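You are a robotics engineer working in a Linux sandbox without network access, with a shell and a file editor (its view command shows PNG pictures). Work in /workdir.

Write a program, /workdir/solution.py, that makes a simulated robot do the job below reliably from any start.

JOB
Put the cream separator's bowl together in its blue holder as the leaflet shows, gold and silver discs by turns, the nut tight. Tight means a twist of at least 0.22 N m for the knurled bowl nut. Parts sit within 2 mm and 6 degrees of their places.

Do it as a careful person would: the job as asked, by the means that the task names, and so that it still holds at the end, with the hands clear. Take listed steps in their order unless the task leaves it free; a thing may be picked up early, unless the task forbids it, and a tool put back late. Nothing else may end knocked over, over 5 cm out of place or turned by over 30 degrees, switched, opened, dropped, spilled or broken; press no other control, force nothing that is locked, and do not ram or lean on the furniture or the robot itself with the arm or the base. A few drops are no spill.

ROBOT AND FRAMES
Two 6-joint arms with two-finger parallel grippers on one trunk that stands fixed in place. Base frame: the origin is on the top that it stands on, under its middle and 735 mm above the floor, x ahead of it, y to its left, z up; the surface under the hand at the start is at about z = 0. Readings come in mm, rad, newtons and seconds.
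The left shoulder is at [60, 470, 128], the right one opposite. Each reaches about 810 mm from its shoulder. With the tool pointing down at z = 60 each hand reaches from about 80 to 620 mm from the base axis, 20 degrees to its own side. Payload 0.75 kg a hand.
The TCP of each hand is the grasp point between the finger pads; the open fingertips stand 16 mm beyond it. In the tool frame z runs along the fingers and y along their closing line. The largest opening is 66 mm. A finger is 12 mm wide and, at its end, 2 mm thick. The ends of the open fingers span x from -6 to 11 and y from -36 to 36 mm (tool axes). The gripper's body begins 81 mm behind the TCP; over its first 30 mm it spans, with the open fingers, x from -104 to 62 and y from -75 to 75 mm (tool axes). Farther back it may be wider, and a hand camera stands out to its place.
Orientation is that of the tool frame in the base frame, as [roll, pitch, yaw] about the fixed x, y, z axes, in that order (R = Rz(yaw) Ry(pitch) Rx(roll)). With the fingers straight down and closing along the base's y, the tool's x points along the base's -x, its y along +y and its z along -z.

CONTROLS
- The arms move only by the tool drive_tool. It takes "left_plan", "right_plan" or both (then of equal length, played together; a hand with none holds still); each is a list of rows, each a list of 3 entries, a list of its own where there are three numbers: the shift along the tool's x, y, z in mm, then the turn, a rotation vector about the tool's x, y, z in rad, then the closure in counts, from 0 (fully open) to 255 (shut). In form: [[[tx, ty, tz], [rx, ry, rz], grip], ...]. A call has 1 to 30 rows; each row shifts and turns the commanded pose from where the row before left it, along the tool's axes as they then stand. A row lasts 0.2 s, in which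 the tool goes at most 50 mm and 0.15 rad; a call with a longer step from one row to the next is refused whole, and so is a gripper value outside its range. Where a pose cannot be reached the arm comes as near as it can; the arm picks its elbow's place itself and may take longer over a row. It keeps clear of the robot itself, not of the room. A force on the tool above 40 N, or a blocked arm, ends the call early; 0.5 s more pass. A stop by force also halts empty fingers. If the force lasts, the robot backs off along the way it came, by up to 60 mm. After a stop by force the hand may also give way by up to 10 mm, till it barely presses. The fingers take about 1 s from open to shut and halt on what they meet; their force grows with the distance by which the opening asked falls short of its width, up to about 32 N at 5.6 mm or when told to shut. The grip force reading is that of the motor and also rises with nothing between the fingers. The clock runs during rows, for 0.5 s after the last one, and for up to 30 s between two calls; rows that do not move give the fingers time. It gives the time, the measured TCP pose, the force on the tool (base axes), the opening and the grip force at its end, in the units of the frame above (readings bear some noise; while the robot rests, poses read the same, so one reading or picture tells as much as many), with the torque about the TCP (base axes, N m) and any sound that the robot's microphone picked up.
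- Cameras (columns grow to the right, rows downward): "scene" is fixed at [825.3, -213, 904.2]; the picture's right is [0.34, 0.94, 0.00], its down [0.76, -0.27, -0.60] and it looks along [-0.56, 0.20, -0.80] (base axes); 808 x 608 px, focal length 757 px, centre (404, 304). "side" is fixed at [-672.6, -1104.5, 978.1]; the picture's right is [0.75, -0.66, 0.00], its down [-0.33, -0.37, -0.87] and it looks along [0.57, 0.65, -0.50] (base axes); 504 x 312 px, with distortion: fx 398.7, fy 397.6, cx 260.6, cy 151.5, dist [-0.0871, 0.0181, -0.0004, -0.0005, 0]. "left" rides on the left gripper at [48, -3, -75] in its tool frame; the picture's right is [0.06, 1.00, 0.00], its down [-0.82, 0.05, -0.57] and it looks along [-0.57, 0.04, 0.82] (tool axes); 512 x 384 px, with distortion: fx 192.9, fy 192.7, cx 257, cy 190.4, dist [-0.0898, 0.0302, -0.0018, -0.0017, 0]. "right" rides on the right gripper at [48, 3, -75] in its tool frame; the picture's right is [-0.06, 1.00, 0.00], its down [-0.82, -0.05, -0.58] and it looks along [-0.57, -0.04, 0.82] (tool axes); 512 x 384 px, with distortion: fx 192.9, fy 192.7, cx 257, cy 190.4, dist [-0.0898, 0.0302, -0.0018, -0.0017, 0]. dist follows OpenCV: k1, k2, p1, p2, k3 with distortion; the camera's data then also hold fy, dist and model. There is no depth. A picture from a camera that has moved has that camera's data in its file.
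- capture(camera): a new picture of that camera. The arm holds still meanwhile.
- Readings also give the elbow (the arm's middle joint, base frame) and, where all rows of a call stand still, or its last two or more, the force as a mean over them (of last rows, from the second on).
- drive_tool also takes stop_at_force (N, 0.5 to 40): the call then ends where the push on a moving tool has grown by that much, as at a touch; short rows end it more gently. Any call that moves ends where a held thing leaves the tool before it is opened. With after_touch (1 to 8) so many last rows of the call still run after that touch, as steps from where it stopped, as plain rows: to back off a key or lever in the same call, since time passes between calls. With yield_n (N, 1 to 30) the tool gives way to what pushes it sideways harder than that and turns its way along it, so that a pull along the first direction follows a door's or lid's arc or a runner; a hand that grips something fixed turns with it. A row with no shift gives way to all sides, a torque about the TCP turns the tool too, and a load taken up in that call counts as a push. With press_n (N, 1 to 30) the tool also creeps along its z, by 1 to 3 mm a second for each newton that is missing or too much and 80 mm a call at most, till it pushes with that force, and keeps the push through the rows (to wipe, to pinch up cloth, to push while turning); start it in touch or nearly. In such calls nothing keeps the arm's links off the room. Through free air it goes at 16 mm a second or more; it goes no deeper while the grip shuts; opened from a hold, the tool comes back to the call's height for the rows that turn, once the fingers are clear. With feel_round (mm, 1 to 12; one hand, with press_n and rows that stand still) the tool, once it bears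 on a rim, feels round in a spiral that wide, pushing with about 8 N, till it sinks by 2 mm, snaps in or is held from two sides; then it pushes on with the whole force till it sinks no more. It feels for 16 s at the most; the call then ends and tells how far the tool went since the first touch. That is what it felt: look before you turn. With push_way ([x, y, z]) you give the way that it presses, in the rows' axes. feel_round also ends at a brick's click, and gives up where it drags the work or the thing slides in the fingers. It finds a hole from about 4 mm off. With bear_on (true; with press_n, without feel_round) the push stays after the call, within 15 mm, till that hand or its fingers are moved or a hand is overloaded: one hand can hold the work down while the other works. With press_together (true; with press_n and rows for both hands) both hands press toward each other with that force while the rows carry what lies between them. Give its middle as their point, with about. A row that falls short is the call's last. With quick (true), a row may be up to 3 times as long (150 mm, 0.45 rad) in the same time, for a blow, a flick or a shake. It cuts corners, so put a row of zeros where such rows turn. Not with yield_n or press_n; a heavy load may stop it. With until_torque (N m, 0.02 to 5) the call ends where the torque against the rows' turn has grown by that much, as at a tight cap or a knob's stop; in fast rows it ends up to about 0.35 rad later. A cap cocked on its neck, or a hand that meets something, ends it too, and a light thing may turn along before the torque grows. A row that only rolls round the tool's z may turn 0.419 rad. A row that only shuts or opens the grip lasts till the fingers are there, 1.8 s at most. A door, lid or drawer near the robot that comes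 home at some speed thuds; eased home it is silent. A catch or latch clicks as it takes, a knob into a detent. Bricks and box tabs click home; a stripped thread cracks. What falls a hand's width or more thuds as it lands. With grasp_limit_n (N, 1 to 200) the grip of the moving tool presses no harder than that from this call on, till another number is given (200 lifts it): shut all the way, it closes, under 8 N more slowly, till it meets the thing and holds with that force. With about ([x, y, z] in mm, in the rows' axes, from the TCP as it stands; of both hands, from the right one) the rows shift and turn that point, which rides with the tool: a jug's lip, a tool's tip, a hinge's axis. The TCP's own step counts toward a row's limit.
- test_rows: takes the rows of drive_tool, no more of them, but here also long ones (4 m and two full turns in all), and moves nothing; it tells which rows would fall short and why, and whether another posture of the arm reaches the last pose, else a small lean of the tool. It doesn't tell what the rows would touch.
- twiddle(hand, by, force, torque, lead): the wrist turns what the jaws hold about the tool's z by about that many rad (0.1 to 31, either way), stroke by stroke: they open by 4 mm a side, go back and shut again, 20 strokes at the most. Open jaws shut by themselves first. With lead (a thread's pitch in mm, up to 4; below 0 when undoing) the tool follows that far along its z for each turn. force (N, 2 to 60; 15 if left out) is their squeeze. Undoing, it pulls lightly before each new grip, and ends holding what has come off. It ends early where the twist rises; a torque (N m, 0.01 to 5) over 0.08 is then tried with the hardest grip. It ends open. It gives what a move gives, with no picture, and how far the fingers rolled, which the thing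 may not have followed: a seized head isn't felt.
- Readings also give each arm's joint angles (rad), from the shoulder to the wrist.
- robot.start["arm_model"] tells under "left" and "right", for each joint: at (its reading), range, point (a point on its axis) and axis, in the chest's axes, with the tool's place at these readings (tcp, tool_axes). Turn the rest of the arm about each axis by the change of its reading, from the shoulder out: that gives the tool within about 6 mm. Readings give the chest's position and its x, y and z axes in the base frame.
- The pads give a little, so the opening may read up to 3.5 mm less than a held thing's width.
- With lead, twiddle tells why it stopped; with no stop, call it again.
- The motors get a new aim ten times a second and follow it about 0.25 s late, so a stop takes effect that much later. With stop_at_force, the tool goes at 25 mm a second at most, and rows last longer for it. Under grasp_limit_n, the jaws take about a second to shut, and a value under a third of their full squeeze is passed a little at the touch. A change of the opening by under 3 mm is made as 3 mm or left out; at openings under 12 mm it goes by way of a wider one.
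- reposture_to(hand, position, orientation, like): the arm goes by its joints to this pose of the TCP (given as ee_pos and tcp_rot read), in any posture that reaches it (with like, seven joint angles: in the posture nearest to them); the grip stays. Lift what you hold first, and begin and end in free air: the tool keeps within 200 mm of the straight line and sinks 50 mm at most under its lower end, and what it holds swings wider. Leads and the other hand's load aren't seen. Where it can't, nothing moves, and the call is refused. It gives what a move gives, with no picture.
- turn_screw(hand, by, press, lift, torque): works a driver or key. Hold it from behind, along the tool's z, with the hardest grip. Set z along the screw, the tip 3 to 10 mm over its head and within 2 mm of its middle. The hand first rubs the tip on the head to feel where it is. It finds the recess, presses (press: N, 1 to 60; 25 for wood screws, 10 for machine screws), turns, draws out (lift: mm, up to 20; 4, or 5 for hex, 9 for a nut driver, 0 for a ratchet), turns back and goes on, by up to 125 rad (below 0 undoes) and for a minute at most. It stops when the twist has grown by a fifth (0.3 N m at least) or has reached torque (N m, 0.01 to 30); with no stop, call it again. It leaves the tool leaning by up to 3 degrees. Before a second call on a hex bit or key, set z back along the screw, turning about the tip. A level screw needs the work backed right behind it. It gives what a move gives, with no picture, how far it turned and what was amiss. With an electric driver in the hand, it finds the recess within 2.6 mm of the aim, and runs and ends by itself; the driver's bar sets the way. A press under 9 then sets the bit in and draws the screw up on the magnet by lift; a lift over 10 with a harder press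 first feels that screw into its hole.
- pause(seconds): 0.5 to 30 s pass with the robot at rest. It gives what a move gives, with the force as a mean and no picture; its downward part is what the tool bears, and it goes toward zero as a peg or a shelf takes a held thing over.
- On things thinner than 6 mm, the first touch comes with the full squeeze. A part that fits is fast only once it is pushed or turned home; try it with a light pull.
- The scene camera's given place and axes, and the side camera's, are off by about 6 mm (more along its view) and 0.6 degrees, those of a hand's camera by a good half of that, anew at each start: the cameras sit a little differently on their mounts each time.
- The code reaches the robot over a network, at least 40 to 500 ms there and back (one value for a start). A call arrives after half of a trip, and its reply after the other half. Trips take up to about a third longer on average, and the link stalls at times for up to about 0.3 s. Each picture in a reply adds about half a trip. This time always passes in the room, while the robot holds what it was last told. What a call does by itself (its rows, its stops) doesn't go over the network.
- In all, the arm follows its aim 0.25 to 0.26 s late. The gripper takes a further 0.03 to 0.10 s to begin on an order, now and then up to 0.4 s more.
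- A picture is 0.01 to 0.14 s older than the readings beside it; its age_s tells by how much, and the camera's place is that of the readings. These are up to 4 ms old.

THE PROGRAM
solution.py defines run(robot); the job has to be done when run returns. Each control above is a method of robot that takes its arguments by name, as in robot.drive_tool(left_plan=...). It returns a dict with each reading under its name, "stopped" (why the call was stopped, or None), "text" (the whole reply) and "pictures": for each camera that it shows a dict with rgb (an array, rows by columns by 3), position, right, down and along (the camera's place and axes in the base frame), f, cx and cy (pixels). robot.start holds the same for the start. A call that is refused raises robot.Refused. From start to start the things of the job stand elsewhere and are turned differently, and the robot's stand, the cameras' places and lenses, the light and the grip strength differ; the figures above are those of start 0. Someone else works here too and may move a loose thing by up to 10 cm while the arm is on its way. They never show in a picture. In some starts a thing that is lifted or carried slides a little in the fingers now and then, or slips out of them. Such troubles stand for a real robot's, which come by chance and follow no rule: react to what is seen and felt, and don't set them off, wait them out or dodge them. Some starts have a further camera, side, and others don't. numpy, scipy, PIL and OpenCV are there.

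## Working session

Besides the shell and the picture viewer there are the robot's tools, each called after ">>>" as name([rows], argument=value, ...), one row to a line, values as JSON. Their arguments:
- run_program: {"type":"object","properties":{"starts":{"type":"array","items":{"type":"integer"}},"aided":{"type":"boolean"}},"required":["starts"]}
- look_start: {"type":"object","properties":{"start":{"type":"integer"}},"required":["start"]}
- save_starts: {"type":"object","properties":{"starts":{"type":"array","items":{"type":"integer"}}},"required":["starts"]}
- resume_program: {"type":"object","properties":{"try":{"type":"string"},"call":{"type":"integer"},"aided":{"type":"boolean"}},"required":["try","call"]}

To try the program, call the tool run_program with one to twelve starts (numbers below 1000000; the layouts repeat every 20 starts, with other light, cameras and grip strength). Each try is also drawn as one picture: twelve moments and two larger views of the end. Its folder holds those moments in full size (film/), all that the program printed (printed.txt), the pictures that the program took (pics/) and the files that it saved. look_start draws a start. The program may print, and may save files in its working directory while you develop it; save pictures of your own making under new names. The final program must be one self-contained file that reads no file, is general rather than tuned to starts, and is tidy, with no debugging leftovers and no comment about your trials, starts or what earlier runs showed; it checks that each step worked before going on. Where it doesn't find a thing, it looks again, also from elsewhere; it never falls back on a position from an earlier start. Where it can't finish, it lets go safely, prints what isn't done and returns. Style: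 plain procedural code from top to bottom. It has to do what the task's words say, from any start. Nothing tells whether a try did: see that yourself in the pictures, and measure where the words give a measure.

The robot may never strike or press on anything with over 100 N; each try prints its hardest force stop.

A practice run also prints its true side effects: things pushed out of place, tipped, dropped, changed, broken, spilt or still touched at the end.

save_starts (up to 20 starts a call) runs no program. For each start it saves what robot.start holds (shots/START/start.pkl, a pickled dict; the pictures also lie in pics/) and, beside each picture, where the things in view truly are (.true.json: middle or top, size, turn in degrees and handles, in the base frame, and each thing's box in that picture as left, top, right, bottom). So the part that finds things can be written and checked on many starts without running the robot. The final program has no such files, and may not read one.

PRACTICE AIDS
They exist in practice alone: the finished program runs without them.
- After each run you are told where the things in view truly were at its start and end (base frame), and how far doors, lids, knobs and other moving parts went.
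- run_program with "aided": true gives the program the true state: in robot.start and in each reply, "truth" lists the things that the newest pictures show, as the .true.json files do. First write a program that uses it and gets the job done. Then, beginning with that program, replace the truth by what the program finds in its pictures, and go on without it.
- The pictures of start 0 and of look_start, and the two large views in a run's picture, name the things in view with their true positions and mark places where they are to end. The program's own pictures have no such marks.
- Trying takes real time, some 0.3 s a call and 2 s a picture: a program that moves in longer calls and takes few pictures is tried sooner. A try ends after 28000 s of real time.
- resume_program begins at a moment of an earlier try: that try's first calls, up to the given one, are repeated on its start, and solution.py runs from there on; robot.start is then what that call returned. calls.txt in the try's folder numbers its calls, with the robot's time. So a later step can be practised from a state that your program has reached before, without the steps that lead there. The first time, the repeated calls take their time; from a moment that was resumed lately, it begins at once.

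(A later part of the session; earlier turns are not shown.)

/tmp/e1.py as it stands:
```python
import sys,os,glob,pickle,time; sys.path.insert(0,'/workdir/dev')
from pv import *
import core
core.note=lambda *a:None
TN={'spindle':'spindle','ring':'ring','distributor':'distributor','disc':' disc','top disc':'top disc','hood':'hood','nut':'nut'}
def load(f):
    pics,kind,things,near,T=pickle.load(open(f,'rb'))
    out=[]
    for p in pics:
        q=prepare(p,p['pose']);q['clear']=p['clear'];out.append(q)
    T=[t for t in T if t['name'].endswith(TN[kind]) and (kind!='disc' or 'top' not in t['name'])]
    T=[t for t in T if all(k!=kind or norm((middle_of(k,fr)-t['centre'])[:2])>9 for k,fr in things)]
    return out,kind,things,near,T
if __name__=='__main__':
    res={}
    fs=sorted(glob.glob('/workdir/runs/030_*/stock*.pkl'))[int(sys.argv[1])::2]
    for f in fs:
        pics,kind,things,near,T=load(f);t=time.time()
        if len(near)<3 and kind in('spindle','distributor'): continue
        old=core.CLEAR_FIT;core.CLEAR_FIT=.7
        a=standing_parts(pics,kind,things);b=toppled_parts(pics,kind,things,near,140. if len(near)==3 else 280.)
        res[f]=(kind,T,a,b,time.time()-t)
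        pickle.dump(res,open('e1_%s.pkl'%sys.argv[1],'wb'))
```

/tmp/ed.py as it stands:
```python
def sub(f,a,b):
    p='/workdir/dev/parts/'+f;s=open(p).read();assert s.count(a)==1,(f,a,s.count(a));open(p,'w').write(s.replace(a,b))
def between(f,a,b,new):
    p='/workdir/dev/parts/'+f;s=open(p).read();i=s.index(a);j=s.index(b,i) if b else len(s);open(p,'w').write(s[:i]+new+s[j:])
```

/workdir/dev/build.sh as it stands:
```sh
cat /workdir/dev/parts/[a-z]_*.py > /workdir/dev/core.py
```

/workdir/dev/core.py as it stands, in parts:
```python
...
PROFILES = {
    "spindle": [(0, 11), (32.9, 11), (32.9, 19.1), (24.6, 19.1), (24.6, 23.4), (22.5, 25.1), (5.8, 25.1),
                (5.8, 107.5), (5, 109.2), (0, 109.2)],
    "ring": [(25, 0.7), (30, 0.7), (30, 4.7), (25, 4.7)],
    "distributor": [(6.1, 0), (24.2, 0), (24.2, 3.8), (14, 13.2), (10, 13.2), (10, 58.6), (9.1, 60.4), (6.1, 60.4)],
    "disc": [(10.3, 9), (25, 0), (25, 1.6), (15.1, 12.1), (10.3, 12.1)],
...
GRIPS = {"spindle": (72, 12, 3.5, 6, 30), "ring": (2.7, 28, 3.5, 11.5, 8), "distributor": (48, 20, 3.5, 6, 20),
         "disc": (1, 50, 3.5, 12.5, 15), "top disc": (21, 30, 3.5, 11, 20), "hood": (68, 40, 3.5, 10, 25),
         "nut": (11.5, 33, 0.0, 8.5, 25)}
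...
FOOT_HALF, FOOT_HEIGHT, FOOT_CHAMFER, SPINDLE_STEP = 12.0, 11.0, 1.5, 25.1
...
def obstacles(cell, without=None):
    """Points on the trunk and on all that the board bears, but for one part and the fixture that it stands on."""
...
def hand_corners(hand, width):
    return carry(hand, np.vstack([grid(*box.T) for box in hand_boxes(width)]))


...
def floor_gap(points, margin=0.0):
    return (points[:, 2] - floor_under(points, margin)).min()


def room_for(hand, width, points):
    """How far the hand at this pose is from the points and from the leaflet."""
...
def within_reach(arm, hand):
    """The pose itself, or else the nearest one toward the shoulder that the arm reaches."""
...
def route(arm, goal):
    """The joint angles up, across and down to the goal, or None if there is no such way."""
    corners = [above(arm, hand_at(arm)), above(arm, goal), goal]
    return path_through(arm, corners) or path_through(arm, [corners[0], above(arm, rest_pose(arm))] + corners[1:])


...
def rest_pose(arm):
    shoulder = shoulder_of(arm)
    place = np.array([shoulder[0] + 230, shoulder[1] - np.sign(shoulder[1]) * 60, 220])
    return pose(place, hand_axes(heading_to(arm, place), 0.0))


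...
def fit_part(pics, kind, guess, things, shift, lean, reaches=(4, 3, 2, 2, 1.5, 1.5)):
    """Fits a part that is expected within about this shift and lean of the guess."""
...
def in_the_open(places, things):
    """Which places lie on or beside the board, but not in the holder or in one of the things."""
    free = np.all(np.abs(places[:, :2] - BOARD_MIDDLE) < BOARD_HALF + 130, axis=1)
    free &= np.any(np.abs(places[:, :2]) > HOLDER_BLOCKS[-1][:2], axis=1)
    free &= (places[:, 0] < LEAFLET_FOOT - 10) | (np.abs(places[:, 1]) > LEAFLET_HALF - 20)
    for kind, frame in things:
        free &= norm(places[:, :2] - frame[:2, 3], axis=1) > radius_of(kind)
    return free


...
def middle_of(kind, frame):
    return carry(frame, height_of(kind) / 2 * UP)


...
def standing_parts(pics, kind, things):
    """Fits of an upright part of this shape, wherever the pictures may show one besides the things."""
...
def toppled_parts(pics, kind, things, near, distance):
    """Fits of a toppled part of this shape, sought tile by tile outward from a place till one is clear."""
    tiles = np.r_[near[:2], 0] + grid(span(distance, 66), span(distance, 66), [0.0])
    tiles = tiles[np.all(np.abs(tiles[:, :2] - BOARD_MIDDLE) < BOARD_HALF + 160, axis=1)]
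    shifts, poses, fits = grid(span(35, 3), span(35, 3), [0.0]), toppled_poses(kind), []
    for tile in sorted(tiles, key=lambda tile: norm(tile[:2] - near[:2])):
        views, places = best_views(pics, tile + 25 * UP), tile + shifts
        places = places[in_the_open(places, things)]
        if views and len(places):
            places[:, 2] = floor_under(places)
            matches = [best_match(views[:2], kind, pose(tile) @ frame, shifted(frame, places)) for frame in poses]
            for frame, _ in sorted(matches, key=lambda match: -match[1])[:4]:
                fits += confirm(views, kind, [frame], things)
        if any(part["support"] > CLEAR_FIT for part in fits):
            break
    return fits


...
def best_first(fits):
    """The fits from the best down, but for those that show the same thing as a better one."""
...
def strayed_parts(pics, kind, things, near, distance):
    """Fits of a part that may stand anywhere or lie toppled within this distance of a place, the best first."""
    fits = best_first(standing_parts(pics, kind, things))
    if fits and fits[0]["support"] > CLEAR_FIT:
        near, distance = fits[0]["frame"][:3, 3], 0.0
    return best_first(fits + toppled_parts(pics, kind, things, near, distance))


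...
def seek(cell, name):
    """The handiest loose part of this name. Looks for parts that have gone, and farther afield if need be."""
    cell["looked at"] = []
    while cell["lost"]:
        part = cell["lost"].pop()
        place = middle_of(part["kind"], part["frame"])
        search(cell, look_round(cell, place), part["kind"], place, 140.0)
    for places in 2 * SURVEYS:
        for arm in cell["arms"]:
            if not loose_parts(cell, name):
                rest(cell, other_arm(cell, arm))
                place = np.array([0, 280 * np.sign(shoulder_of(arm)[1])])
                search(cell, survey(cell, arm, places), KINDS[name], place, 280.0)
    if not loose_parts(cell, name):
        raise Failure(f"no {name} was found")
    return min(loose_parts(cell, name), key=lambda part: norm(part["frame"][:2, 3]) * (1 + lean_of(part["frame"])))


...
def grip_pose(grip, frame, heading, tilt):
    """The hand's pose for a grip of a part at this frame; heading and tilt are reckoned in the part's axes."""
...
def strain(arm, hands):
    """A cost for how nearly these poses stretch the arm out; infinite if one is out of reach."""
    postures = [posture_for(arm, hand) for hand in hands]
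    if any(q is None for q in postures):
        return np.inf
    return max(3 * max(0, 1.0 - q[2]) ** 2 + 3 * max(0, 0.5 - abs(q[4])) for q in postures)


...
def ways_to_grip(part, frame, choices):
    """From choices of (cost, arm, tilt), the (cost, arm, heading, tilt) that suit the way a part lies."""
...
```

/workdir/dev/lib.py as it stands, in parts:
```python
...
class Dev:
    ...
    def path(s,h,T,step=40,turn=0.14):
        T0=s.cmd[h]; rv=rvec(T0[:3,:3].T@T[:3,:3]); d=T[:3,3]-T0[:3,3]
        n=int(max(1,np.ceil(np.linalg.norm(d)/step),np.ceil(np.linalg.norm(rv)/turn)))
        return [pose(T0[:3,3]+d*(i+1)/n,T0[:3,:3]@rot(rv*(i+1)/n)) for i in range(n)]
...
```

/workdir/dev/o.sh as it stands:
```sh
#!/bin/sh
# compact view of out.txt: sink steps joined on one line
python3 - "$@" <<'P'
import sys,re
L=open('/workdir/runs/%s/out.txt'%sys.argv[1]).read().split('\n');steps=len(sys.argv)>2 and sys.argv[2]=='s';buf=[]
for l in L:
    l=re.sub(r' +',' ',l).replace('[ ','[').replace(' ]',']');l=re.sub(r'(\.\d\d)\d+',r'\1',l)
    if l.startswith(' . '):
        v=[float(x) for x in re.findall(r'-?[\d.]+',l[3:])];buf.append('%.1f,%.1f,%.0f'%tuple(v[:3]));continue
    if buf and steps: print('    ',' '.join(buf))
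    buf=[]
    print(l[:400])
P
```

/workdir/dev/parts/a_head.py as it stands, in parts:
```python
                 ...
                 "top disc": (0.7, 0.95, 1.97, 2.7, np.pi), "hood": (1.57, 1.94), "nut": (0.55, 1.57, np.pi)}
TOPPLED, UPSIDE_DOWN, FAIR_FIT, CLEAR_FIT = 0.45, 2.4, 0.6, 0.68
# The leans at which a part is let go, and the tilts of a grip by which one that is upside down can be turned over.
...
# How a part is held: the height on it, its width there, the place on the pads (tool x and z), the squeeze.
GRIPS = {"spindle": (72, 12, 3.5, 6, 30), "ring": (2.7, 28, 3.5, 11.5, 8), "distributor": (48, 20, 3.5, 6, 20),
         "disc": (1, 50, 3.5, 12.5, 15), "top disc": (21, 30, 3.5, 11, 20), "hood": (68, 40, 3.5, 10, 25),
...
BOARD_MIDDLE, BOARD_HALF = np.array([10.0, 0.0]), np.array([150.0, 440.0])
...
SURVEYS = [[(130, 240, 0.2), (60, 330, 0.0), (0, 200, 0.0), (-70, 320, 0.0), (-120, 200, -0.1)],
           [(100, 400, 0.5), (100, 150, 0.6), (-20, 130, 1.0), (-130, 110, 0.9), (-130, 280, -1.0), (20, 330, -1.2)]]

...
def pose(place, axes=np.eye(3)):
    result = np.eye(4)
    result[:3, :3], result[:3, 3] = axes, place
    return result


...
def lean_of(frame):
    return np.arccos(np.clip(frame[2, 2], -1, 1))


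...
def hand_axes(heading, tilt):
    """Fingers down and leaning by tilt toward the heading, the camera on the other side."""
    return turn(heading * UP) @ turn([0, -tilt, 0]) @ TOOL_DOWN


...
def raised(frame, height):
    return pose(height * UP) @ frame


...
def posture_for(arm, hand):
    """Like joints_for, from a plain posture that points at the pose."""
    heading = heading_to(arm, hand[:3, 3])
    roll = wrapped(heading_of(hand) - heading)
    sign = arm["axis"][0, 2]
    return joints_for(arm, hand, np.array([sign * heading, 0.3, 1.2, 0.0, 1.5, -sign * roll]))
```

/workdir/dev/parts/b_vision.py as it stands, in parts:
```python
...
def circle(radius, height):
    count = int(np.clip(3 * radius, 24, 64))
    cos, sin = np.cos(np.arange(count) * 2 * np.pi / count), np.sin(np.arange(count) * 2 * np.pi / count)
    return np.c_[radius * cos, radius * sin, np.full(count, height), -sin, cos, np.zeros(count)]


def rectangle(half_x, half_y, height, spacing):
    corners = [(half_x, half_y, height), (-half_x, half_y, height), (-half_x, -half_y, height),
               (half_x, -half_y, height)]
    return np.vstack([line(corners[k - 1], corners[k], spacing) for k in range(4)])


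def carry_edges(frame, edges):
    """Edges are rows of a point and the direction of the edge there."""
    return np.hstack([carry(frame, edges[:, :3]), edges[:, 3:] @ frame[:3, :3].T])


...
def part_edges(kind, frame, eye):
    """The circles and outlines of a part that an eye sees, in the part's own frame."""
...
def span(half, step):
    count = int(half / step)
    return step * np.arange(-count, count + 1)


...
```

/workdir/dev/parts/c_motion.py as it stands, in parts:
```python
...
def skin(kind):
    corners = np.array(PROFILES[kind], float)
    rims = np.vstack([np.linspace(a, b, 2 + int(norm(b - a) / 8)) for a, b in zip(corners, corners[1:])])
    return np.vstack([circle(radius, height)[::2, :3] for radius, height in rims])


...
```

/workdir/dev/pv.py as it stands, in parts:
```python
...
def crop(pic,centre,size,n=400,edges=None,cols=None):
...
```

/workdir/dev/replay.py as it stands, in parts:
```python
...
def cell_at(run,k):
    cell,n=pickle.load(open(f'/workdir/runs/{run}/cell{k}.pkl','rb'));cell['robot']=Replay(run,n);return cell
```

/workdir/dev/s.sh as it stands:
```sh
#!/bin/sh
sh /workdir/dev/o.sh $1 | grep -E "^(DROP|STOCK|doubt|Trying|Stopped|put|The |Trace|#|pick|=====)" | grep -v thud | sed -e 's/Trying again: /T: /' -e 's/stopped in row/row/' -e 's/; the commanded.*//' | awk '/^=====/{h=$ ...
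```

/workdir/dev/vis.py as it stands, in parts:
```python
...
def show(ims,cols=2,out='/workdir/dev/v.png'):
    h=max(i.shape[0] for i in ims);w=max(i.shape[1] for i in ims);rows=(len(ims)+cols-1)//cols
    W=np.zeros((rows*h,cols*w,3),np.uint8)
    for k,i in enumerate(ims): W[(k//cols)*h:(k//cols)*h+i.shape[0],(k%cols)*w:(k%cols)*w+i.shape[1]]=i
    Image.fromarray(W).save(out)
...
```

```bash
cd /tmp; cat > f4.py <<'E'
from ed import *
sub('c_motion.py','''    corners = np.array(PROFILES[kind], float)
''','''    corners = np.array([(FOOT_HALF, 0)] + PROFILES[kind][1:] if kind == "spindle" else PROFILES[kind], float)
''')
E
grep -n "skin(" /workdir/dev/parts/*.py | cut -c1-190
cat > /tmp/g1.py <<'E'
from e1 import *
for run in (101,102,104,108,110,112):
    pics,kind,things,near,T=load('/workdir/runs/033_start%d/stock2.pkl'%run)
    print(run,[(p['frame'][:3,3].round().tolist(),round(float(p['support']),2)) for p in best_first(standing_parts(pics,kind,things))],[t['centre'].round().tolist() for t in T])
E
python3 g1.py | head -2
python3 - <<'E'
import sys;sys.path.insert(0,'/tmp')
from ed import *
sub('c_motion.py','''    return np.vstack([circle(radius, height)[::2, :3] for radius, height in rims])
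''','''    foot = [rectangle(FOOT_HALF, FOOT_HALF, FOOT_CHAMFER / 2, 6.0)] if kind == "spindle" else []
    return np.vstack([circle(radius, height)[::2] for radius, height in rims] + foot)[:, :3]
''')
E
sh /workdir/dev/build.sh; python3 g1.py
```

```text
/workdir/dev/parts/c_motion.py:5:def skin(kind):
/workdir/dev/parts/c_motion.py:27:    return np.vstack(points + [carry(frame, skin(kind)) for kind, frame in things_in(cell, without)])
/workdir/dev/parts/c_motion.py:195:        points.append(carry(hand @ arm["held"]["in hand"], skin(arm["held"]["kind"])))
/workdir/dev/parts/e_find.py:109:    points, middle = carry(frame, skin(kind)), middle_of(kind, frame)
/workdir/dev/parts/e_find.py:145:            frames.append(pose(-np.r_[middle_of(kind, frame)[:2], carry(frame, skin(kind))[:, 2].min()]) @ frame)
/workdir/dev/parts/f_grip.py:296:    gap = floor_gap(carry(hand @ part["in hand"], skin(part["kind"])))
101 [] [[122.0, 17.0, 64.0]]
102 [] [[25.0, -121.0, 64.0]]
101 [([122.0, 18.0, 8.0], 0.87)] [[122.0, 17.0, 64.0]]
102 [([25.0, -121.0, 9.0], 0.81)] [[25.0, -121.0, 64.0]]
104 [([-8.0, -203.0, 9.0], 0.72)] [[-8.0, -203.0, 64.0]]
108 [([123.0, -182.0, 9.0], 0.71)] [[123.0, -182.0, 64.0]]
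110 [([123.0, -193.0, 9.0], 0.75)] [[123.0, -193.0, 64.0]]
112 [([30.0, -154.0, 9.0], 0.7)] [[30.0, -154.0, 64.0]]
```

>>> run_program(starts=[101,102,104,108,110,112], aided=true)

```text
start 101: the program ran to its end; ended at 548 s after 171 calls; force stops 0; side effects: none; picture: runs/034_start101/film.png
truly, at the start (base frame, mm): bowl spindle middle [457.0, 82.0, 64.0], turned 57.0 degrees; sealing ring middle [415.0, -210.0, 22.0], turned -90.0 degrees; milk distributor middle [367.0, -374.0, 39.0], turned -142.0 degrees; pipped disc middle [340.0, 320.0, 32.0], turned -90.0 degrees; plain disc middle [250.0, 235.0, 32.0], turned -90.0 degrees; pipped disc middle [250.0, 405.0, 32.0], turned -90.0 degrees; plain disc middle [340.0, 235.0, 32.0], turned -90.0 degrees; pipped disc middle [430.0, 320.0, 32.0], turned -90.0 degrees; plain disc middle [340.0, 405.0, 32.0], turned -90.0 degrees; pipped disc middle [430.0, 235.0, 32.0], turned -90.0 degrees; plain disc middle [250.0, 320.0, 32.0], turned -90.0 degrees; necked top disc middle [430.0, 405.0, 39.0], turned -90.0 degrees; bowl hood middle [239.0, -124.0, 46.0], turned -179.0 degrees; knurled bowl nut middle [263.0, -201.0, 18.0], turned 132.0 degrees; separator bowl holder middle [335.0, 65.0, 24.0], turned -90.0 degrees; separator parts board middle [345.0, 65.0, 20.0], turned -90.0 degrees
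truly, at the end (base frame, mm): bowl spindle middle [525.0, 35.0, 55.0], turned 48.0 degrees; sealing ring middle [415.0, -210.0, 22.0], turned -90.0 degrees; milk distributor middle [367.0, -374.0, 39.0], turned -142.0 degrees; pipped disc middle [340.0, 320.0, 32.0], turned -90.0 degrees; plain disc middle [250.0, 235.0, 32.0], turned -90.0 degrees; pipped disc middle [250.0, 405.0, 32.0], turned -90.0 degrees; plain disc middle [340.0, 235.0, 32.0], turned -90.0 degrees; pipped disc middle [430.0, 320.0, 32.0], turned -90.0 degrees; plain disc middle [340.0, 405.0, 32.0], turned -90.0 degrees; pipped disc middle [430.0, 235.0, 32.0], turned -90.0 degrees; plain disc middle [250.0, 320.0, 32.0], turned -90.0 degrees; necked top disc middle [430.0, 405.0, 39.0], turned -90.0 degrees; bowl hood middle [239.0, -124.0, 46.0], turned -179.0 degrees; knurled bowl nut middle [263.0, -201.0, 18.0], turned 132.0 degrees; separator bowl holder middle [335.0, 65.0, 24.0], turned -90.0 degrees; separator parts board middle [345.0, 65.0, 20.0], turned -90.0 degrees
None calls 172 cpu 852

start 102: the program ran to its end; ended at 1008 s after 334 calls; force stops 0; side effects: none; picture: runs/034_start102/film.png
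truly, at the start (base frame, mm): bowl spindle middle [360.0, -206.0, 64.0], turned 96.0 degrees; sealing ring middle [415.0, -360.0, 22.0], turned -90.0 degrees; milk distributor middle [481.0, -519.0, 39.0], turned 5.0 degrees; pipped disc middle [340.0, 170.0, 32.0], turned -90.0 degrees; plain disc middle [250.0, 85.0, 32.0], turned -90.0 degrees; pipped disc middle [250.0, 255.0, 32.0], turned -90.0 degrees; plain disc middle [340.0, 85.0, 32.0], turned -90.0 degrees; pipped disc middle [430.0, 170.0, 32.0], turned -90.0 degrees; plain disc middle [340.0, 255.0, 32.0], turned -90.0 degrees; pipped disc middle [430.0, 85.0, 32.0], turned -90.0 degrees; plain disc middle [250.0, 170.0, 32.0], turned -90.0 degrees; necked top disc middle [430.0, 255.0, 39.0], turned -90.0 degrees; bowl hood middle [234.0, -229.0, 46.0], turned -34.0 degrees; knurled bowl nut middle [269.0, -353.0, 18.0], turned 145.0 degrees; separator bowl holder middle [335.0, -85.0, 24.0], turned -90.0 degrees; separator parts board middle [345.0, -85.0, 20.0], turned -90.0 degrees
truly, at the end (base frame, mm): bowl spindle middle [335.0, -85.0, 83.0], turned 90.0 degrees; sealing ring middle [335.0, -85.0, 50.0], turned -126.0 degrees; milk distributor middle [632.0, -502.0, 17.0], turned 126.0 degrees; pipped disc middle [340.0, 170.0, 32.0], turned -90.0 degrees; plain disc middle [250.0, 85.0, 32.0], turned -90.0 degrees; pipped disc middle [250.0, 255.0, 32.0], turned -90.0 degrees; plain disc middle [340.0, 85.0, 32.0], turned -90.0 degrees; pipped disc middle [430.0, 170.0, 32.0], turned -90.0 degrees; plain disc middle [340.0, 255.0, 32.0], turned -90.0 degrees; pipped disc middle [430.0, 85.0, 32.0], turned -90.0 degrees; plain disc middle [250.0, 170.0, 32.0], turned -90.0 degrees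; necked top disc middle [430.0, 255.0, 39.0], turned -90.0 degrees; bowl hood middle [234.0, -229.0, 46.0], turned -34.0 degrees; knurled bowl nut middle [269.0, -353.0, 18.0], turned 145.0 degrees; separator bowl holder middle [335.0, -85.0, 24.0], turned -90.0 degrees; separator parts board middle [345.0, -85.0, 20.0], turned -90.0 degrees
None calls 335 cpu 536

start 104: the program ran to its end; ended at 1493 s after 782 calls; force stops 0; side effects: none; picture: runs/034_start104/film.png
truly, at the start (base frame, mm): bowl spindle middle [327.0, -188.0, 64.0], turned -75.0 degrees; sealing ring middle [415.0, -260.0, 22.0], turned -90.0 degrees; milk distributor middle [489.0, -384.0, 39.0], turned -140.0 degrees; pipped disc middle [340.0, 270.0, 32.0], turned -90.0 degrees; plain disc middle [250.0, 185.0, 32.0], turned -90.0 degrees; pipped disc middle [250.0, 355.0, 32.0], turned -90.0 degrees; plain disc middle [340.0, 185.0, 32.0], turned -90.0 degrees; pipped disc middle [430.0, 270.0, 32.0], turned -90.0 degrees; plain disc middle [340.0, 355.0, 32.0], turned -90.0 degrees; pipped disc middle [430.0, 185.0, 32.0], turned -90.0 degrees; plain disc middle [250.0, 270.0, 32.0], turned -90.0 degrees; necked top disc middle [430.0, 355.0, 39.0], turned -90.0 degrees; bowl hood middle [198.0, -115.0, 46.0], turned -165.0 degrees; knurled bowl nut middle [285.0, -295.0, 18.0], turned -90.0 degrees; separator bowl holder middle [335.0, 15.0, 24.0], turned -90.0 degrees; separator parts board middle [345.0, 15.0, 20.0], turned -90.0 degrees
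truly, at the end (base frame, mm): bowl spindle middle [335.0, 15.0, 83.0], turned -91.0 degrees; sealing ring middle [334.0, 15.0, 50.0], turned -122.0 degrees; milk distributor middle [335.0, 14.0, 83.0], turned -128.0 degrees; pipped disc middle [335.0, 14.0, 73.0], turned -112.0 degrees; plain disc middle [335.0, 14.0, 77.0], turned -92.0 degrees; pipped disc middle [334.0, 14.0, 91.0], turned -113.0 degrees; plain disc middle [335.0, 14.0, 68.0], turned -102.0 degrees; pipped disc middle [335.0, 14.0, 82.0], turned -107.0 degrees; plain disc middle [334.0, 14.0, 95.0], turned -126.0 degrees; pipped disc middle [334.0, 14.0, 64.0], turned -109.0 degrees; plain disc middle [335.0, 15.0, 86.0], turned -103.0 degrees; necked top disc middle [335.0, 15.0, 107.0], turned -136.0 degrees; bowl hood middle [107.0, -232.0, 31.0], turned 103.0 degrees; knurled bowl nut middle [285.0, -295.0, 18.0], turned -90.0 degrees; separator parts board middle [345.0, 15.0, 20.0], turned -90.0 degrees; separator bowl holder middle [335.0, 15.0, 24.0], turned -90.0 degrees
None calls 783 cpu 931

start 108: the program ran to its end; ended at 1610 s after 915 calls; force stops 0; side effects: none; picture: runs/034_start108/film.png
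truly, at the start (base frame, mm): bowl spindle middle [458.0, -167.0, 64.0], turned -158.0 degrees; sealing ring middle [415.0, -260.0, 22.0], turned -90.0 degrees; milk distributor middle [332.0, -368.0, 39.0], turned 51.0 degrees; pipped disc middle [340.0, 270.0, 32.0], turned -90.0 degrees; plain disc middle [250.0, 185.0, 32.0], turned -90.0 degrees; pipped disc middle [250.0, 355.0, 32.0], turned -90.0 degrees; plain disc middle [340.0, 185.0, 32.0], turned -90.0 degrees; pipped disc middle [430.0, 270.0, 32.0], turned -90.0 degrees; plain disc middle [340.0, 355.0, 32.0], turned -90.0 degrees; pipped disc middle [430.0, 185.0, 32.0], turned -90.0 degrees; plain disc middle [250.0, 270.0, 32.0], turned -90.0 degrees; necked top disc middle [430.0, 355.0, 39.0], turned -90.0 degrees; bowl hood middle [285.0, -220.0, 46.0], turned 18.0 degrees; knurled bowl nut middle [285.0, -295.0, 18.0], turned -90.0 degrees; separator bowl holder middle [335.0, 15.0, 24.0], turned -90.0 degrees; separator parts board middle [345.0, 15.0, 20.0], turned -90.0 degrees
truly, at the end (base frame, mm): bowl spindle middle [335.0, 15.0, 83.0], turned 177.0 degrees; sealing ring middle [335.0, 14.0, 49.0], turned -134.0 degrees; milk distributor middle [335.0, 15.0, 83.0], turned 39.0 degrees; pipped disc middle [335.0, 16.0, 64.0], turned -120.0 degrees; plain disc middle [336.0, 16.0, 77.0], turned -101.0 degrees; pipped disc middle [335.0, 15.0, 91.0], turned -120.0 degrees; plain disc middle [335.0, 16.0, 68.0], turned -112.0 degrees; pipped disc middle [335.0, 16.0, 73.0], turned -117.0 degrees; plain disc middle [335.0, 16.0, 95.0], turned -143.0 degrees; pipped disc middle [336.0, 15.0, 82.0], turned 47.0 degrees; plain disc middle [336.0, 15.0, 86.0], turned -110.0 degrees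; necked top disc middle [335.0, 16.0, 107.0], turned -142.0 degrees; bowl hood middle [335.0, 16.0, 89.0], turned 32.0 degrees; knurled bowl nut middle [335.0, 15.0, 135.0], turned -73.0 degrees; separator parts board middle [345.0, 15.0, 20.0], turned -90.0 degrees; separator bowl holder middle [335.0, 15.0, 24.0], turned -90.0 degrees
None calls 916 cpu 91

start 110: the program ran to its end; ended at 1519 s after 853 calls; force stops 0; side effects: none; picture: runs/034_start110/film.png
truly, at the start (base frame, mm): bowl spindle middle [458.0, -178.0, 64.0], turned -8.0 degrees; sealing ring middle [415.0, -260.0, 22.0], turned -90.0 degrees; milk distributor middle [476.0, -443.0, 35.0], turned -32.0 degrees; pipped disc middle [340.0, 270.0, 32.0], turned -90.0 degrees; plain disc middle [250.0, 185.0, 32.0], turned -90.0 degrees; pipped disc middle [250.0, 355.0, 32.0], turned -90.0 degrees; plain disc middle [340.0, 185.0, 32.0], turned -90.0 degrees; pipped disc middle [430.0, 270.0, 32.0], turned -90.0 degrees; plain disc middle [340.0, 355.0, 32.0], turned -90.0 degrees; pipped disc middle [430.0, 185.0, 32.0], turned -90.0 degrees; plain disc middle [250.0, 270.0, 32.0], turned -90.0 degrees; necked top disc middle [430.0, 355.0, 39.0], turned -90.0 degrees; bowl hood middle [210.0, -165.0, 46.0], turned -140.0 degrees; knurled bowl nut middle [260.0, -312.0, 18.0], turned -73.0 degrees; separator bowl holder middle [335.0, 15.0, 24.0], turned -90.0 degrees; separator parts board middle [345.0, 15.0, 20.0], turned -90.0 degrees
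truly, at the end (base frame, mm): bowl spindle middle [335.0, 15.0, 83.0], turned -3.0 degrees; sealing ring middle [335.0, 15.0, 49.0], turned -125.0 degrees; milk distributor middle [335.0, 14.0, 83.0], turned 26.0 degrees; pipped disc middle [335.0, 14.0, 73.0], turned -115.0 degrees; plain disc middle [335.0, 14.0, 77.0], turned -92.0 degrees; pipped disc middle [335.0, 14.0, 91.0], turned -120.0 degrees; plain disc middle [335.0, 14.0, 68.0], turned -105.0 degrees; pipped disc middle [335.0, 14.0, 82.0], turned -118.0 degrees; plain disc middle [335.0, 15.0, 95.0], turned -130.0 degrees; pipped disc middle [335.0, 14.0, 64.0], turned -118.0 degrees; plain disc middle [335.0, 14.0, 86.0], turned -110.0 degrees; necked top disc middle [335.0, 15.0, 107.0], turned 42.0 degrees; bowl hood middle [335.0, 14.0, 89.0], turned -141.0 degrees; knurled bowl nut middle [335.0, 15.0, 135.0], turned -17.0 degrees; separator parts board middle [345.0, 15.0, 20.0], turned -90.0 degrees; separator bowl holder middle [335.0, 15.0, 24.0], turned -90.0 degrees
None calls 854 cpu 84

start 112: the program ran to its end; ended at 613 s after 179 calls; force stops 0; side effects: none; picture: runs/034_start112/film.png
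truly, at the start (base frame, mm): bowl spindle middle [365.0, -139.0, 64.0], turned -29.0 degrees; sealing ring middle [415.0, -260.0, 22.0], turned -90.0 degrees; milk distributor middle [436.0, -439.0, 36.0], turned -72.0 degrees; pipped disc middle [340.0, 270.0, 32.0], turned -90.0 degrees; plain disc middle [250.0, 185.0, 32.0], turned -90.0 degrees; pipped disc middle [250.0, 355.0, 32.0], turned -90.0 degrees; plain disc middle [340.0, 185.0, 32.0], turned -90.0 degrees; pipped disc middle [430.0, 270.0, 32.0], turned -90.0 degrees; plain disc middle [340.0, 355.0, 32.0], turned -90.0 degrees; pipped disc middle [430.0, 185.0, 32.0], turned -90.0 degrees; plain disc middle [250.0, 270.0, 32.0], turned -90.0 degrees; necked top disc middle [430.0, 355.0, 39.0], turned -90.0 degrees; bowl hood middle [226.0, -157.0, 46.0], turned -43.0 degrees; knurled bowl nut middle [293.0, -333.0, 18.0], turned 87.0 degrees; separator bowl holder middle [335.0, 15.0, 24.0], turned -90.0 degrees; separator parts board middle [345.0, 15.0, 20.0], turned -90.0 degrees
truly, at the end (base frame, mm): bowl spindle middle [377.0, -122.0, 63.0], turned 5.0 degrees; sealing ring middle [415.0, -260.0, 22.0], turned -90.0 degrees; milk distributor middle [436.0, -439.0, 36.0], turned -72.0 degrees; pipped disc middle [340.0, 270.0, 32.0], turned -90.0 degrees; plain disc middle [250.0, 185.0, 32.0], turned -90.0 degrees; pipped disc middle [250.0, 355.0, 32.0], turned -90.0 degrees; plain disc middle [340.0, 185.0, 32.0], turned -90.0 degrees; pipped disc middle [430.0, 270.0, 32.0], turned -90.0 degrees; plain disc middle [340.0, 355.0, 32.0], turned -90.0 degrees; pipped disc middle [430.0, 185.0, 32.0], turned -90.0 degrees; plain disc middle [250.0, 270.0, 32.0], turned -90.0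 degrees; necked top disc middle [430.0, 355.0, 39.0], turned -90.0 degrees; bowl hood middle [226.0, -157.0, 46.0], turned -43.0 degrees; knurled bowl nut middle [293.0, -333.0, 18.0], turned 87.0 degrees
None calls 180 cpu 870
```

```bash
cd /workdir; for r in runs/034_*; do echo "#### $r"; sh dev/s.sh $(basename $r) 165 | grep -v "^pick" | head -40; done
```

```text
#### runs/034_start101
===== 0 spindle # 42
DROP spindle [145. -30. 85.] -> [(['bowl', 'spindle'], [190, -30, 55], 38), (['parts', 'board'], [10, 0, 20], 0)]
T: the spindle is not in the hand.
STOCK 1 spindle [120. -10. 129.] []
STOCK 2 spindle [0. 280.] []
STOCK 3 spindle [0. -280.] []
STOCK 4 spindle [0. 280.] []
STOCK 5 spindle [0. -280.] []
STOCK 6 spindle [0. 280.] []
STOCK 7 spindle [0. -280.] []
STOCK 8 spindle [0. 280.] []
STOCK 9 spindle [0. -280.] []
Stopped: no spindle was found. Not done: set the spindle on, set the ring on, set the distributor on, set the gold disc on, set the silver disc on, set the gold disc
#### runs/034_start102
===== 2 distributor # 135
DROP distributor [194. -427. 72.] -> [(['milk', 'distributor'], [297, -417, 17], 104), (['bowl', 'nut'], [-66, -268, 18], 0)]
T: the distributor is not in the hand.
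STOCK 1 distributor [172. -432. 92.] []
STOCK 2 distributor [0. 280.] []
STOCK 3 distributor [0. -280.] [('distributor', [297.0, -418.0, 17.0], 105, 0.82)]
T: the distributor is out of reach.
STOCK 4 distributor [297. -418. 17.] []
STOCK 5 distributor [0. 280.] []
STOCK 6 distributor [0. -280.] [('distributor', [297.0, -418.0, 18.0], 105, 0.82)]
T: the distributor is out of reach.
STOCK 7 distributor [297. -418. 18.] []
STOCK 8 distributor [0. 280.] []
STOCK 9 distributor [0. -280.] [('distributor', [297.0, -418.0, 17.0], 105, 0.81)]
T: the distributor is out of reach.
STOCK 10 distributor [297. -418. 17.] []
STOCK 11 distributor [0. 280.] []
STOCK 12 distributor [0. -280.] [('distributor', [297.0, -418.0, 18.0], 105, 0.81)]
T: the distributor is out of reach.
STOCK 13 distributor [297. -418. 18.] []
STOCK 14 distributor [0. 280.] []
STOCK 15 distributor [0. -280.] [('distributor', [297.0, -418.0, 18.0], 105, 0.83)]
T: the distributor is out of reach.
STOCK 16 distributor [297. -418. 18.] []
STOCK 17 distributor [0. 280.] []
STOCK 18 distributor [0. -280.] [('distributor', [297.0, -418.0, 18.0], 105, 0.81)]
T: the distributor is out of reach.
Stopped: the distributor could not be set on. Not done: set the distributor on, set the gold disc on, set the silver disc on, set the gold disc on, set the silver di
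#### runs/034_start104
===== 0 spindle # 42
DROP spindle [8. -153. 90.] -> [(['bowl', 'spindle'], [10, -138, 64], 0), (['sealing', 'ring'], [80, -275, 22], 0)]
T: the spindle is not in the hand.
STOCK 1 spindle [7. -194. 126.] [('spindle', [10.0, -138.0, 63.0], 0, 0.82)]
===== 2 distributor # 169
DROP distributor [134. -366. 85.] -> [(['milk', 'distributor'], [128, -376, 39], 0), (['bowl', 'nut'], [-50, -310, 18], 0)]
T: the distributor is not in the hand.
STOCK 2 distributor [153. -376. 106.] [('distributor', [129.0, -376.0, 40.0], 0, 0.85)]
===== 12 hood # 650
DROP hood [-185. -151. 82.] -> [(['bowl', 'hood'], [-228, -247, 31], 90), (['bowl', 'nut'], [-50, -310, 18], 0)]
T: the hood is not in the hand.
STOCK 3 hood [-159. -142. 107.] []
STOCK 4 hood [0. 280.] []
STOCK 5 hood [0. -280.] []
doubt hood [-247.89 564.94 31.68] 0.60
STOCK 6 hood [0. 280.] []
STOCK 7 hood [0. -280.] []
STOCK 8 hood [0. 280.] []
STOCK 9 hood [0. -280.] []
STOCK 10 hood [0. 280.] []
STOCK 11 hood [0. -280.] []
Stopped: no hood was found. Not done: set the hood on, set the nut on, tighten the nut.
#### runs/034_start108
===== 0 spindle # 42
DROP spindle [111. -149. 70.] -> [(['bowl', 'spindle'], [110, -153, 64], 0), (['sealing', 'ring'], [80, -275, 22], 0)]
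T: the spindle is not in the hand.
STOCK 1 spindle [104. -189. 106.] [('spindle', [110.0, -152.0, 64.0], 0, 0.77)]
===== 1 ring # 121
DROP ring [96. -262. 94.] -> [(['sealing', 'ring'], [93, -266, 20], 17), (['bowl', 'hood'], [-50, -235, 46], 0)]
T: the ring is not in the hand.
STOCK 2 ring [97. -261. 96.] [('ring', [94.0, -266.0, 20.0], 16, 0.89)]
T: the ring is not where it was.
STOCK 3 ring [94. -266. 20.] [('ring', [124.0, -216.0, 12.0], 0, 0.89)]
===== 2 distributor # 206
DROP distributor [-38. -374. 82.] -> [(['milk', 'distributor'], [-34, -383, 39], 0), (['bowl', 'nut'], [-50, -310, 18], 0)]
T: the distributor is not in the hand.
STOCK 4 distributor [-16. -379. 102.] [('distributor', [-34.0, -383.0, 40.0], 0, 0.76)]
===== 3 gold disc # 280
DROP gold disc [78. 180. 99.] -> [(['pipped', 'disc'], [78, 174, 29], 40), (['plain', 'disc'], [5, 170, 32], 0)]
T: the gold disc is not in the hand.
STOCK 5 disc [79. 181. 105.] [('gold disc', [78.0, 174.0, 30.0], 40, 0.97)]
===== 13 nut # 765
put [-114.34 -16.49 29.5] 1.72 0.00 0.0
DROP nut [-101. -46. 63.] -> [(['bowl', 'nut'], [-103, -41, 18], 0), (['pipped', 'disc'], [-1, -1, 91], 0)]
T: the nut is not in the hand.
STOCK 6 nut [-103. -42. 71.] [('nut', [-103.0, -41.0, 17.0], 0, 0.83)]
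===== 14 tighten # 854
#895 STOPPED row 26 (left hand): the torque grew by the amount asked
The bowl is together, and its nut has taken 0.38 N m.
#### runs/034_start110
===== 11 top disc # 555
DROP top disc [75. 351. 98.] -> [(['top', 'disc'], [77, 349, 35], 43), (['parts', 'board'], [10, 0, 20], 0)]
T: the top disc is not in the hand.
STOCK 1 top disc [77. 350. 111.] [('top disc', [77.0, 348.0, 36.0], 44, 0.85)]
===== 12 hood # 620
DROP hood [-88. -188. 87.] -> [(['bowl', 'hood'], [-93, -183, 46], 0), (['bowl', 'nut'], [-75, -327, 18], 0)]
T: the hood is not in the hand.
STOCK 2 hood [-110. -195. 116.] [('hood', [-93.0, -182.0, 46.0], 0, 0.81)]
===== 13 nut # 687
T: the nut is not where it was.
STOCK 3 nut [-75. -327. 18.] [('nut', [-6.0, -392.0, 18.0], 0, 0.92)]
put [-114.92 -15.17 29.7] 1.73 0.03 0.0
T: the nut could not be reached.
STOCK 4 nut [-114. -15. 17.] [('nut', [-114.0, -14.0, 17.0], 0, 0.9)]
===== 14 tighten # 771
#824 STOPPED row 27 (left hand): the torque grew by the amount asked
The bowl is together, and its nut has taken 0.38 N m.
#### runs/034_start112
===== 0 spindle # 42
DROP spindle [62. -140. 78.] -> [(['bowl', 'spindle'], [42, -137, 63], 26), (['sealing', 'ring'], [80, -275, 22], 0)]
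T: the spindle is not in the hand.
doubt spindle [42.67 -136.57 63.13] 0.60
STOCK 1 spindle [42. -158. 126.] []
STOCK 2 spindle [0. 280.] []
STOCK 3 spindle [0. -280.] []
STOCK 4 spindle [0. 280.] []
STOCK 5 spindle [0. -280.] []
STOCK 6 spindle [0. 280.] []
STOCK 7 spindle [0. -280.] []
STOCK 8 spindle [0. 280.] []
STOCK 9 spindle [0. -280.] []
Stopped: no spindle was found. Not done: set the spindle on, set the ring on, set the distributor on, set the gold disc on, set the silver disc on, set the gold disc
```

```bash
cd /tmp; cat > g2.py <<'E'
from e1 import *
pics,kind,things,near,T=load('/workdir/runs/034_start112/stock1.pkl')
fits=strayed_parts(pics,kind,things,np.array([42,-137,60.]),0.)
f=fits[0]['frame'];print(fits[0]['support'],f[:3,3],np.degrees(lean_of(f)),T)
print([round(float(fit_part([p],kind,f,things,.3,.003)[1]),2) for p in pics])
show([crop(p,middle_of(kind,f),75,330,[carry_edges(f,part_edges(kind,f,p['pose'][:3,3]))]) for p in pics],4)
from replay import *
cell=cell_at('034_start102',2)
pics,kind,things,near,T=load('/workdir/runs/034_start102/stock3.pkl')
part=strayed_parts(pics,kind,things,np.array([290,-417,17.]),0.)[0];f=part['frame'];print(f)
cell['parts']=[p for p in cell['parts'] if p['name']!='distributor']+[part]
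for a in cell['arms']: a['q']=posture_for(a,rest_pose(a))
arm=cell['arms'][1];pts=obstacles(cell,part)
for c,_,h,t in ways_to_grip(part,f,[(0,arm,t) for t in span(np.pi,.16)]):
    hand=grip_pose(GRIPS[kind],f,h,t)
    if abs(hand[2,1])<.1: print('%.2f %.2f tilt %.2f gap %.1f room %.1f'%(h,t,np.arccos(-hand[2,2]),floor_gap(hand_corners(hand,66)),room_for(hand,66,pts)),strain(arm,[hand,raised(hand,45)]))
E
python3 g2.py
```

```text
0.6065446 [  66.52 -134.33   13.94] 25.978598145570935 [{'name': 'bowl spindle', 'centre': array([  42., -137.,   63.]), 'size': [66.0, 66.0, 109.0], 'yaw': 5.0, 'tilt': 26, 'foot_top_z': [-1.0, 126.0]}]
[0.71, 0.61, 0.72, 0.84]
[[  -0.25   -0.41    0.88  269.95]
 [  -0.1     0.91    0.4  -429.79]
 [  -0.96    0.01   -0.26   25.77]
 [   0.      0.      0.      1.  ]]
-3.14 -2.88 tilt 1.04 gap -38.2 room 112.0 0
-3.14 -2.72 tilt 0.88 gap -22.6 room 112.7 0
-3.14 -2.56 tilt 0.72 gap -1.5 room 108.9 0
-3.14 -2.40 tilt 0.56 gap -1.3 room 101.6 0
-3.14 -2.24 tilt 0.40 gap -0.8 room 92.7 0
-3.14 -2.08 tilt 0.24 gap 0.1 room 84.0 0.0002239964549710528
-3.14 -1.92 tilt 0.08 gap 1.4 room 75.6 0.28687785420376827
-3.14 -1.76 tilt 0.08 gap 1.6 room 65.0 inf
-3.14 -1.60 tilt 0.24 gap 0.6 room 49.5 inf
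-3.14 -1.44 tilt 0.40 gap 0.0 room 35.2 inf
-3.14 -1.28 tilt 0.56 gap -0.3 room 22.6 inf
-3.14 -1.12 tilt 0.72 gap -0.2 room 11.8 inf
-3.14 -0.96 tilt 0.88 gap 0.1 room 3.3 inf
-3.14 -0.80 tilt 1.04 gap -1.6 room -2.9 inf
0.00 0.80 tilt 1.04 gap -36.3 room -14.2 inf
0.00 0.96 tilt 0.88 gap -15.1 room -10.8 inf
0.00 1.12 tilt 0.72 gap -1.5 room -4.7 inf
0.00 1.28 tilt 0.56 gap -1.3 room 4.1 inf
0.00 1.44 tilt 0.40 gap -0.8 room 15.3 inf
0.00 1.60 tilt 0.24 gap 0.2 room 28.5 inf
0.00 1.76 tilt 0.08 gap 1.4 room 43.6 inf
0.00 1.92 tilt 0.08 gap 1.5 room 54.3 0.4899521193659319
0.00 2.08 tilt 0.24 gap 0.6 room 63.3 0.012654011660720294
0.00 2.24 tilt 0.40 gap 0.0 room 73.2 0
0.00 2.40 tilt 0.56 gap -0.3 room 83.8 0
0.00 2.56 tilt 0.72 gap -0.2 room 94.1 0
0.00 2.72 tilt 0.88 gap 0.1 room 103.2 0.005250127511702285
0.00 2.88 tilt 1.04 gap -1.8 room 112.0 0
```

View /workdir/dev/v.png

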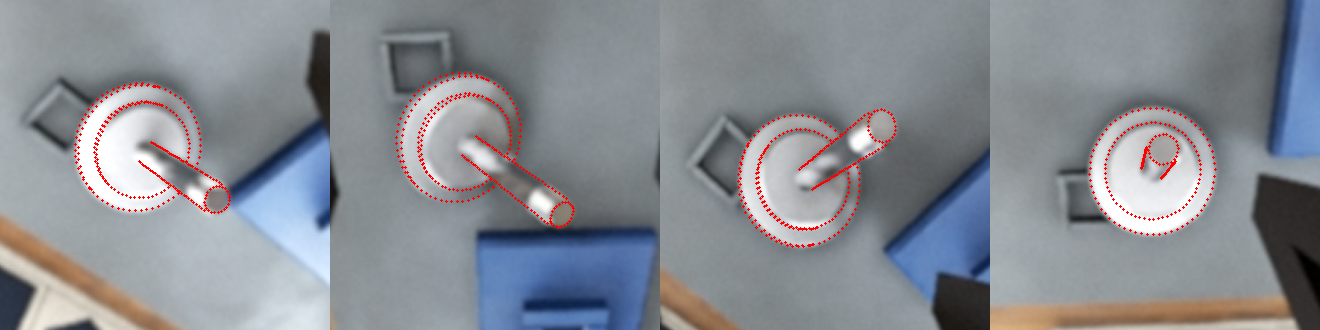

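```bash
cd /tmp; cat > f5.py <<'E'
from ed import *
sub('a_head.py','"distributor": (48, 20, 3.5, 6, 20)','"distributor": (45, 20, 3.5, 9, 20)')
sub('a_head.py','0.45, 2.4, 0.6, 0.68','0.45, 2.4, 0.56, 0.68')
sub('a_head.py','''           [(100, 400, 0.5), (100, 150, 0.6), (-20, 130, 1.0), (-130, 110, 0.9), (-130, 280, -1.0), (20, 330, -1.2)]]''',
'''           [(100, 400, 0.5), (100, 150, 0.6), (-20, 130, 1.0), (-130, 110, 0.9), (-130, 280, -1.0), (20, 330, -1.2)],
           [(-40, 350, -2.0), (-70, 320, 2.7), (-100, 200, 2.7), (-110, 100, 2.3)]]''')
sub('e_find.py','< BOARD_HALF + 130, axis=1)','< BOARD_HALF + 170, axis=1)')
sub('e_find.py','< BOARD_HALF + 160, axis=1)]','< BOARD_HALF + 200, axis=1)]')
sub('f_grip.py','part["kind"], place, 140.0)','part["kind"], place, 200.0)')
sub('f_grip.py','KINDS[name], place, 280.0)','KINDS[name], place, 330.0)')
sub('f_grip.py','for places in 2 * SURVEYS:','for places in SURVEYS + SURVEYS[:1]:')
E
python3 f5.py && sh /workdir/dev/build.sh; cd /workdir; python3 - <<'E'
import sys;sys.path.insert(0,'/workdir/dev')
from replay import *
from core import *
for run in('034_start101','034_start102'):
    cell=cell_at(run,0)
    for arm in cell['arms']:
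        side=np.sign(arm['point'][1,1]);arm['q']=posture_for(arm,rest_pose(arm))
        for x,y,h in SURVEYS[2]:
            g=within_reach(arm,pose([x,side*y,210],hand_axes(-side*h,0.)));p=route(arm,g)
            print(arm['name'],g[:3,3].round(),p and p[-1].round(2),round(room_for(g,66,obstacles(cell))))
            if p: arm['q']=p[-1]
E
python3 dev/res2.py 034_start104 12 -159 -142
```

```text
left [-40. 350. 210.] [ 0.22 -0.39  2.03  0.01  1.49  2.29] 155
left [-70. 320. 210.] [ 0.39 -0.47  2.08  0.    1.51 -2.24] 155
left [-100.  200.  210.] [ 0.87 -0.31  1.95  0.    1.48 -1.76] 155
left [-110.  100.  210.] [ 1.08 -0.05  1.7  -0.    1.48 -1.15] 119
right [ -40. -350.  210.] [ 0.64 -0.2   1.85  0.05  1.5   2.66] 142
right [ -70. -320.  210.] [ 0.78 -0.21  1.86  0.05  1.5  -1.89] 137
right [-100. -200.  210.] [ 1.07  0.05  1.56  0.05  1.54 -1.61] 110
right [-110. -100.  210.] [ 1.19  0.37  1.12  0.05  1.66 -1.08] 68
left [-40. 350. 210.] [ 0.72 -0.16  1.81 -0.    1.49  2.66] 155
left [-70. 320. 210.] [ 0.86 -0.16  1.81 -0.01  1.49 -1.89] 155
left [-100.  200.  210.] [ 1.12  0.12  1.48 -0.01  1.54 -1.63] 91
left [-110.  100.  210.] [ 1.23  0.45  0.99 -0.01  1.7  -1.12] 46
right [ -40. -350.  210.] [ 0.13 -0.39  2.03  0.03  1.51  2.17] 172
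right [ -70. -320.  210.] [ 0.29 -0.48  2.09  0.02  1.53 -2.37] 167
right [-100. -200.  210.] [ 0.8  -0.35  1.98  0.01  1.5  -1.86] 110
right [-110. -100.  210.] [ 1.04 -0.1   1.75  0.01  1.5  -1.22] 110
034_start104 666
```

>>> resume_program(try="034_start104", call=666, aided=true)

```text
start 104: the program ran to its end; ended at 1484 s after 100 calls; force stops 0; side effects: none; picture: runs/035_start104/film.png
truly, at the start (base frame, mm): bowl spindle middle [327.0, -188.0, 64.0], turned -75.0 degrees; sealing ring middle [415.0, -260.0, 22.0], turned -90.0 degrees; milk distributor middle [489.0, -384.0, 39.0], turned -140.0 degrees; pipped disc middle [340.0, 270.0, 32.0], turned -90.0 degrees; plain disc middle [250.0, 185.0, 32.0], turned -90.0 degrees; pipped disc middle [250.0, 355.0, 32.0], turned -90.0 degrees; plain disc middle [340.0, 185.0, 32.0], turned -90.0 degrees; pipped disc middle [430.0, 270.0, 32.0], turned -90.0 degrees; plain disc middle [340.0, 355.0, 32.0], turned -90.0 degrees; pipped disc middle [430.0, 185.0, 32.0], turned -90.0 degrees; plain disc middle [250.0, 270.0, 32.0], turned -90.0 degrees; necked top disc middle [430.0, 355.0, 39.0], turned -90.0 degrees; bowl hood middle [198.0, -115.0, 46.0], turned -165.0 degrees; knurled bowl nut middle [285.0, -295.0, 18.0], turned -90.0 degrees; separator bowl holder middle [335.0, 15.0, 24.0], turned -90.0 degrees; separator parts board middle [345.0, 15.0, 20.0], turned -90.0 degrees
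truly, at the end (base frame, mm): bowl spindle middle [335.0, 15.0, 83.0], turned -91.0 degrees; sealing ring middle [334.0, 15.0, 50.0], turned -122.0 degrees; milk distributor middle [335.0, 14.0, 83.0], turned -128.0 degrees; pipped disc middle [335.0, 14.0, 73.0], turned -112.0 degrees; plain disc middle [335.0, 14.0, 77.0], turned -92.0 degrees; pipped disc middle [334.0, 14.0, 91.0], turned -113.0 degrees; plain disc middle [335.0, 14.0, 68.0], turned -102.0 degrees; pipped disc middle [335.0, 14.0, 82.0], turned -107.0 degrees; plain disc middle [334.0, 14.0, 95.0], turned -126.0 degrees; pipped disc middle [334.0, 14.0, 64.0], turned -109.0 degrees; plain disc middle [335.0, 15.0, 86.0], turned -103.0 degrees; necked top disc middle [335.0, 15.0, 107.0], turned -136.0 degrees; bowl hood middle [107.0, -232.0, 31.0], turned 103.0 degrees; knurled bowl nut middle [285.0, -295.0, 18.0], turned -90.0 degrees; separator parts board middle [345.0, 15.0, 20.0], turned -90.0 degrees; separator bowl holder middle [335.0, 15.0, 24.0], turned -90.0 degrees
None calls 101 cpu 981
```

```bash
cd /workdir; grep -vE "^   \.|shake|  down|  near|  at" runs/035_start104/out.txt | cut -c1-160 | head -40; python3 dev/res2.py 034_start102 2 172 -432
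```

```text
===== 12 hood # 1
Stopped no hood was found
034_start102 150
```

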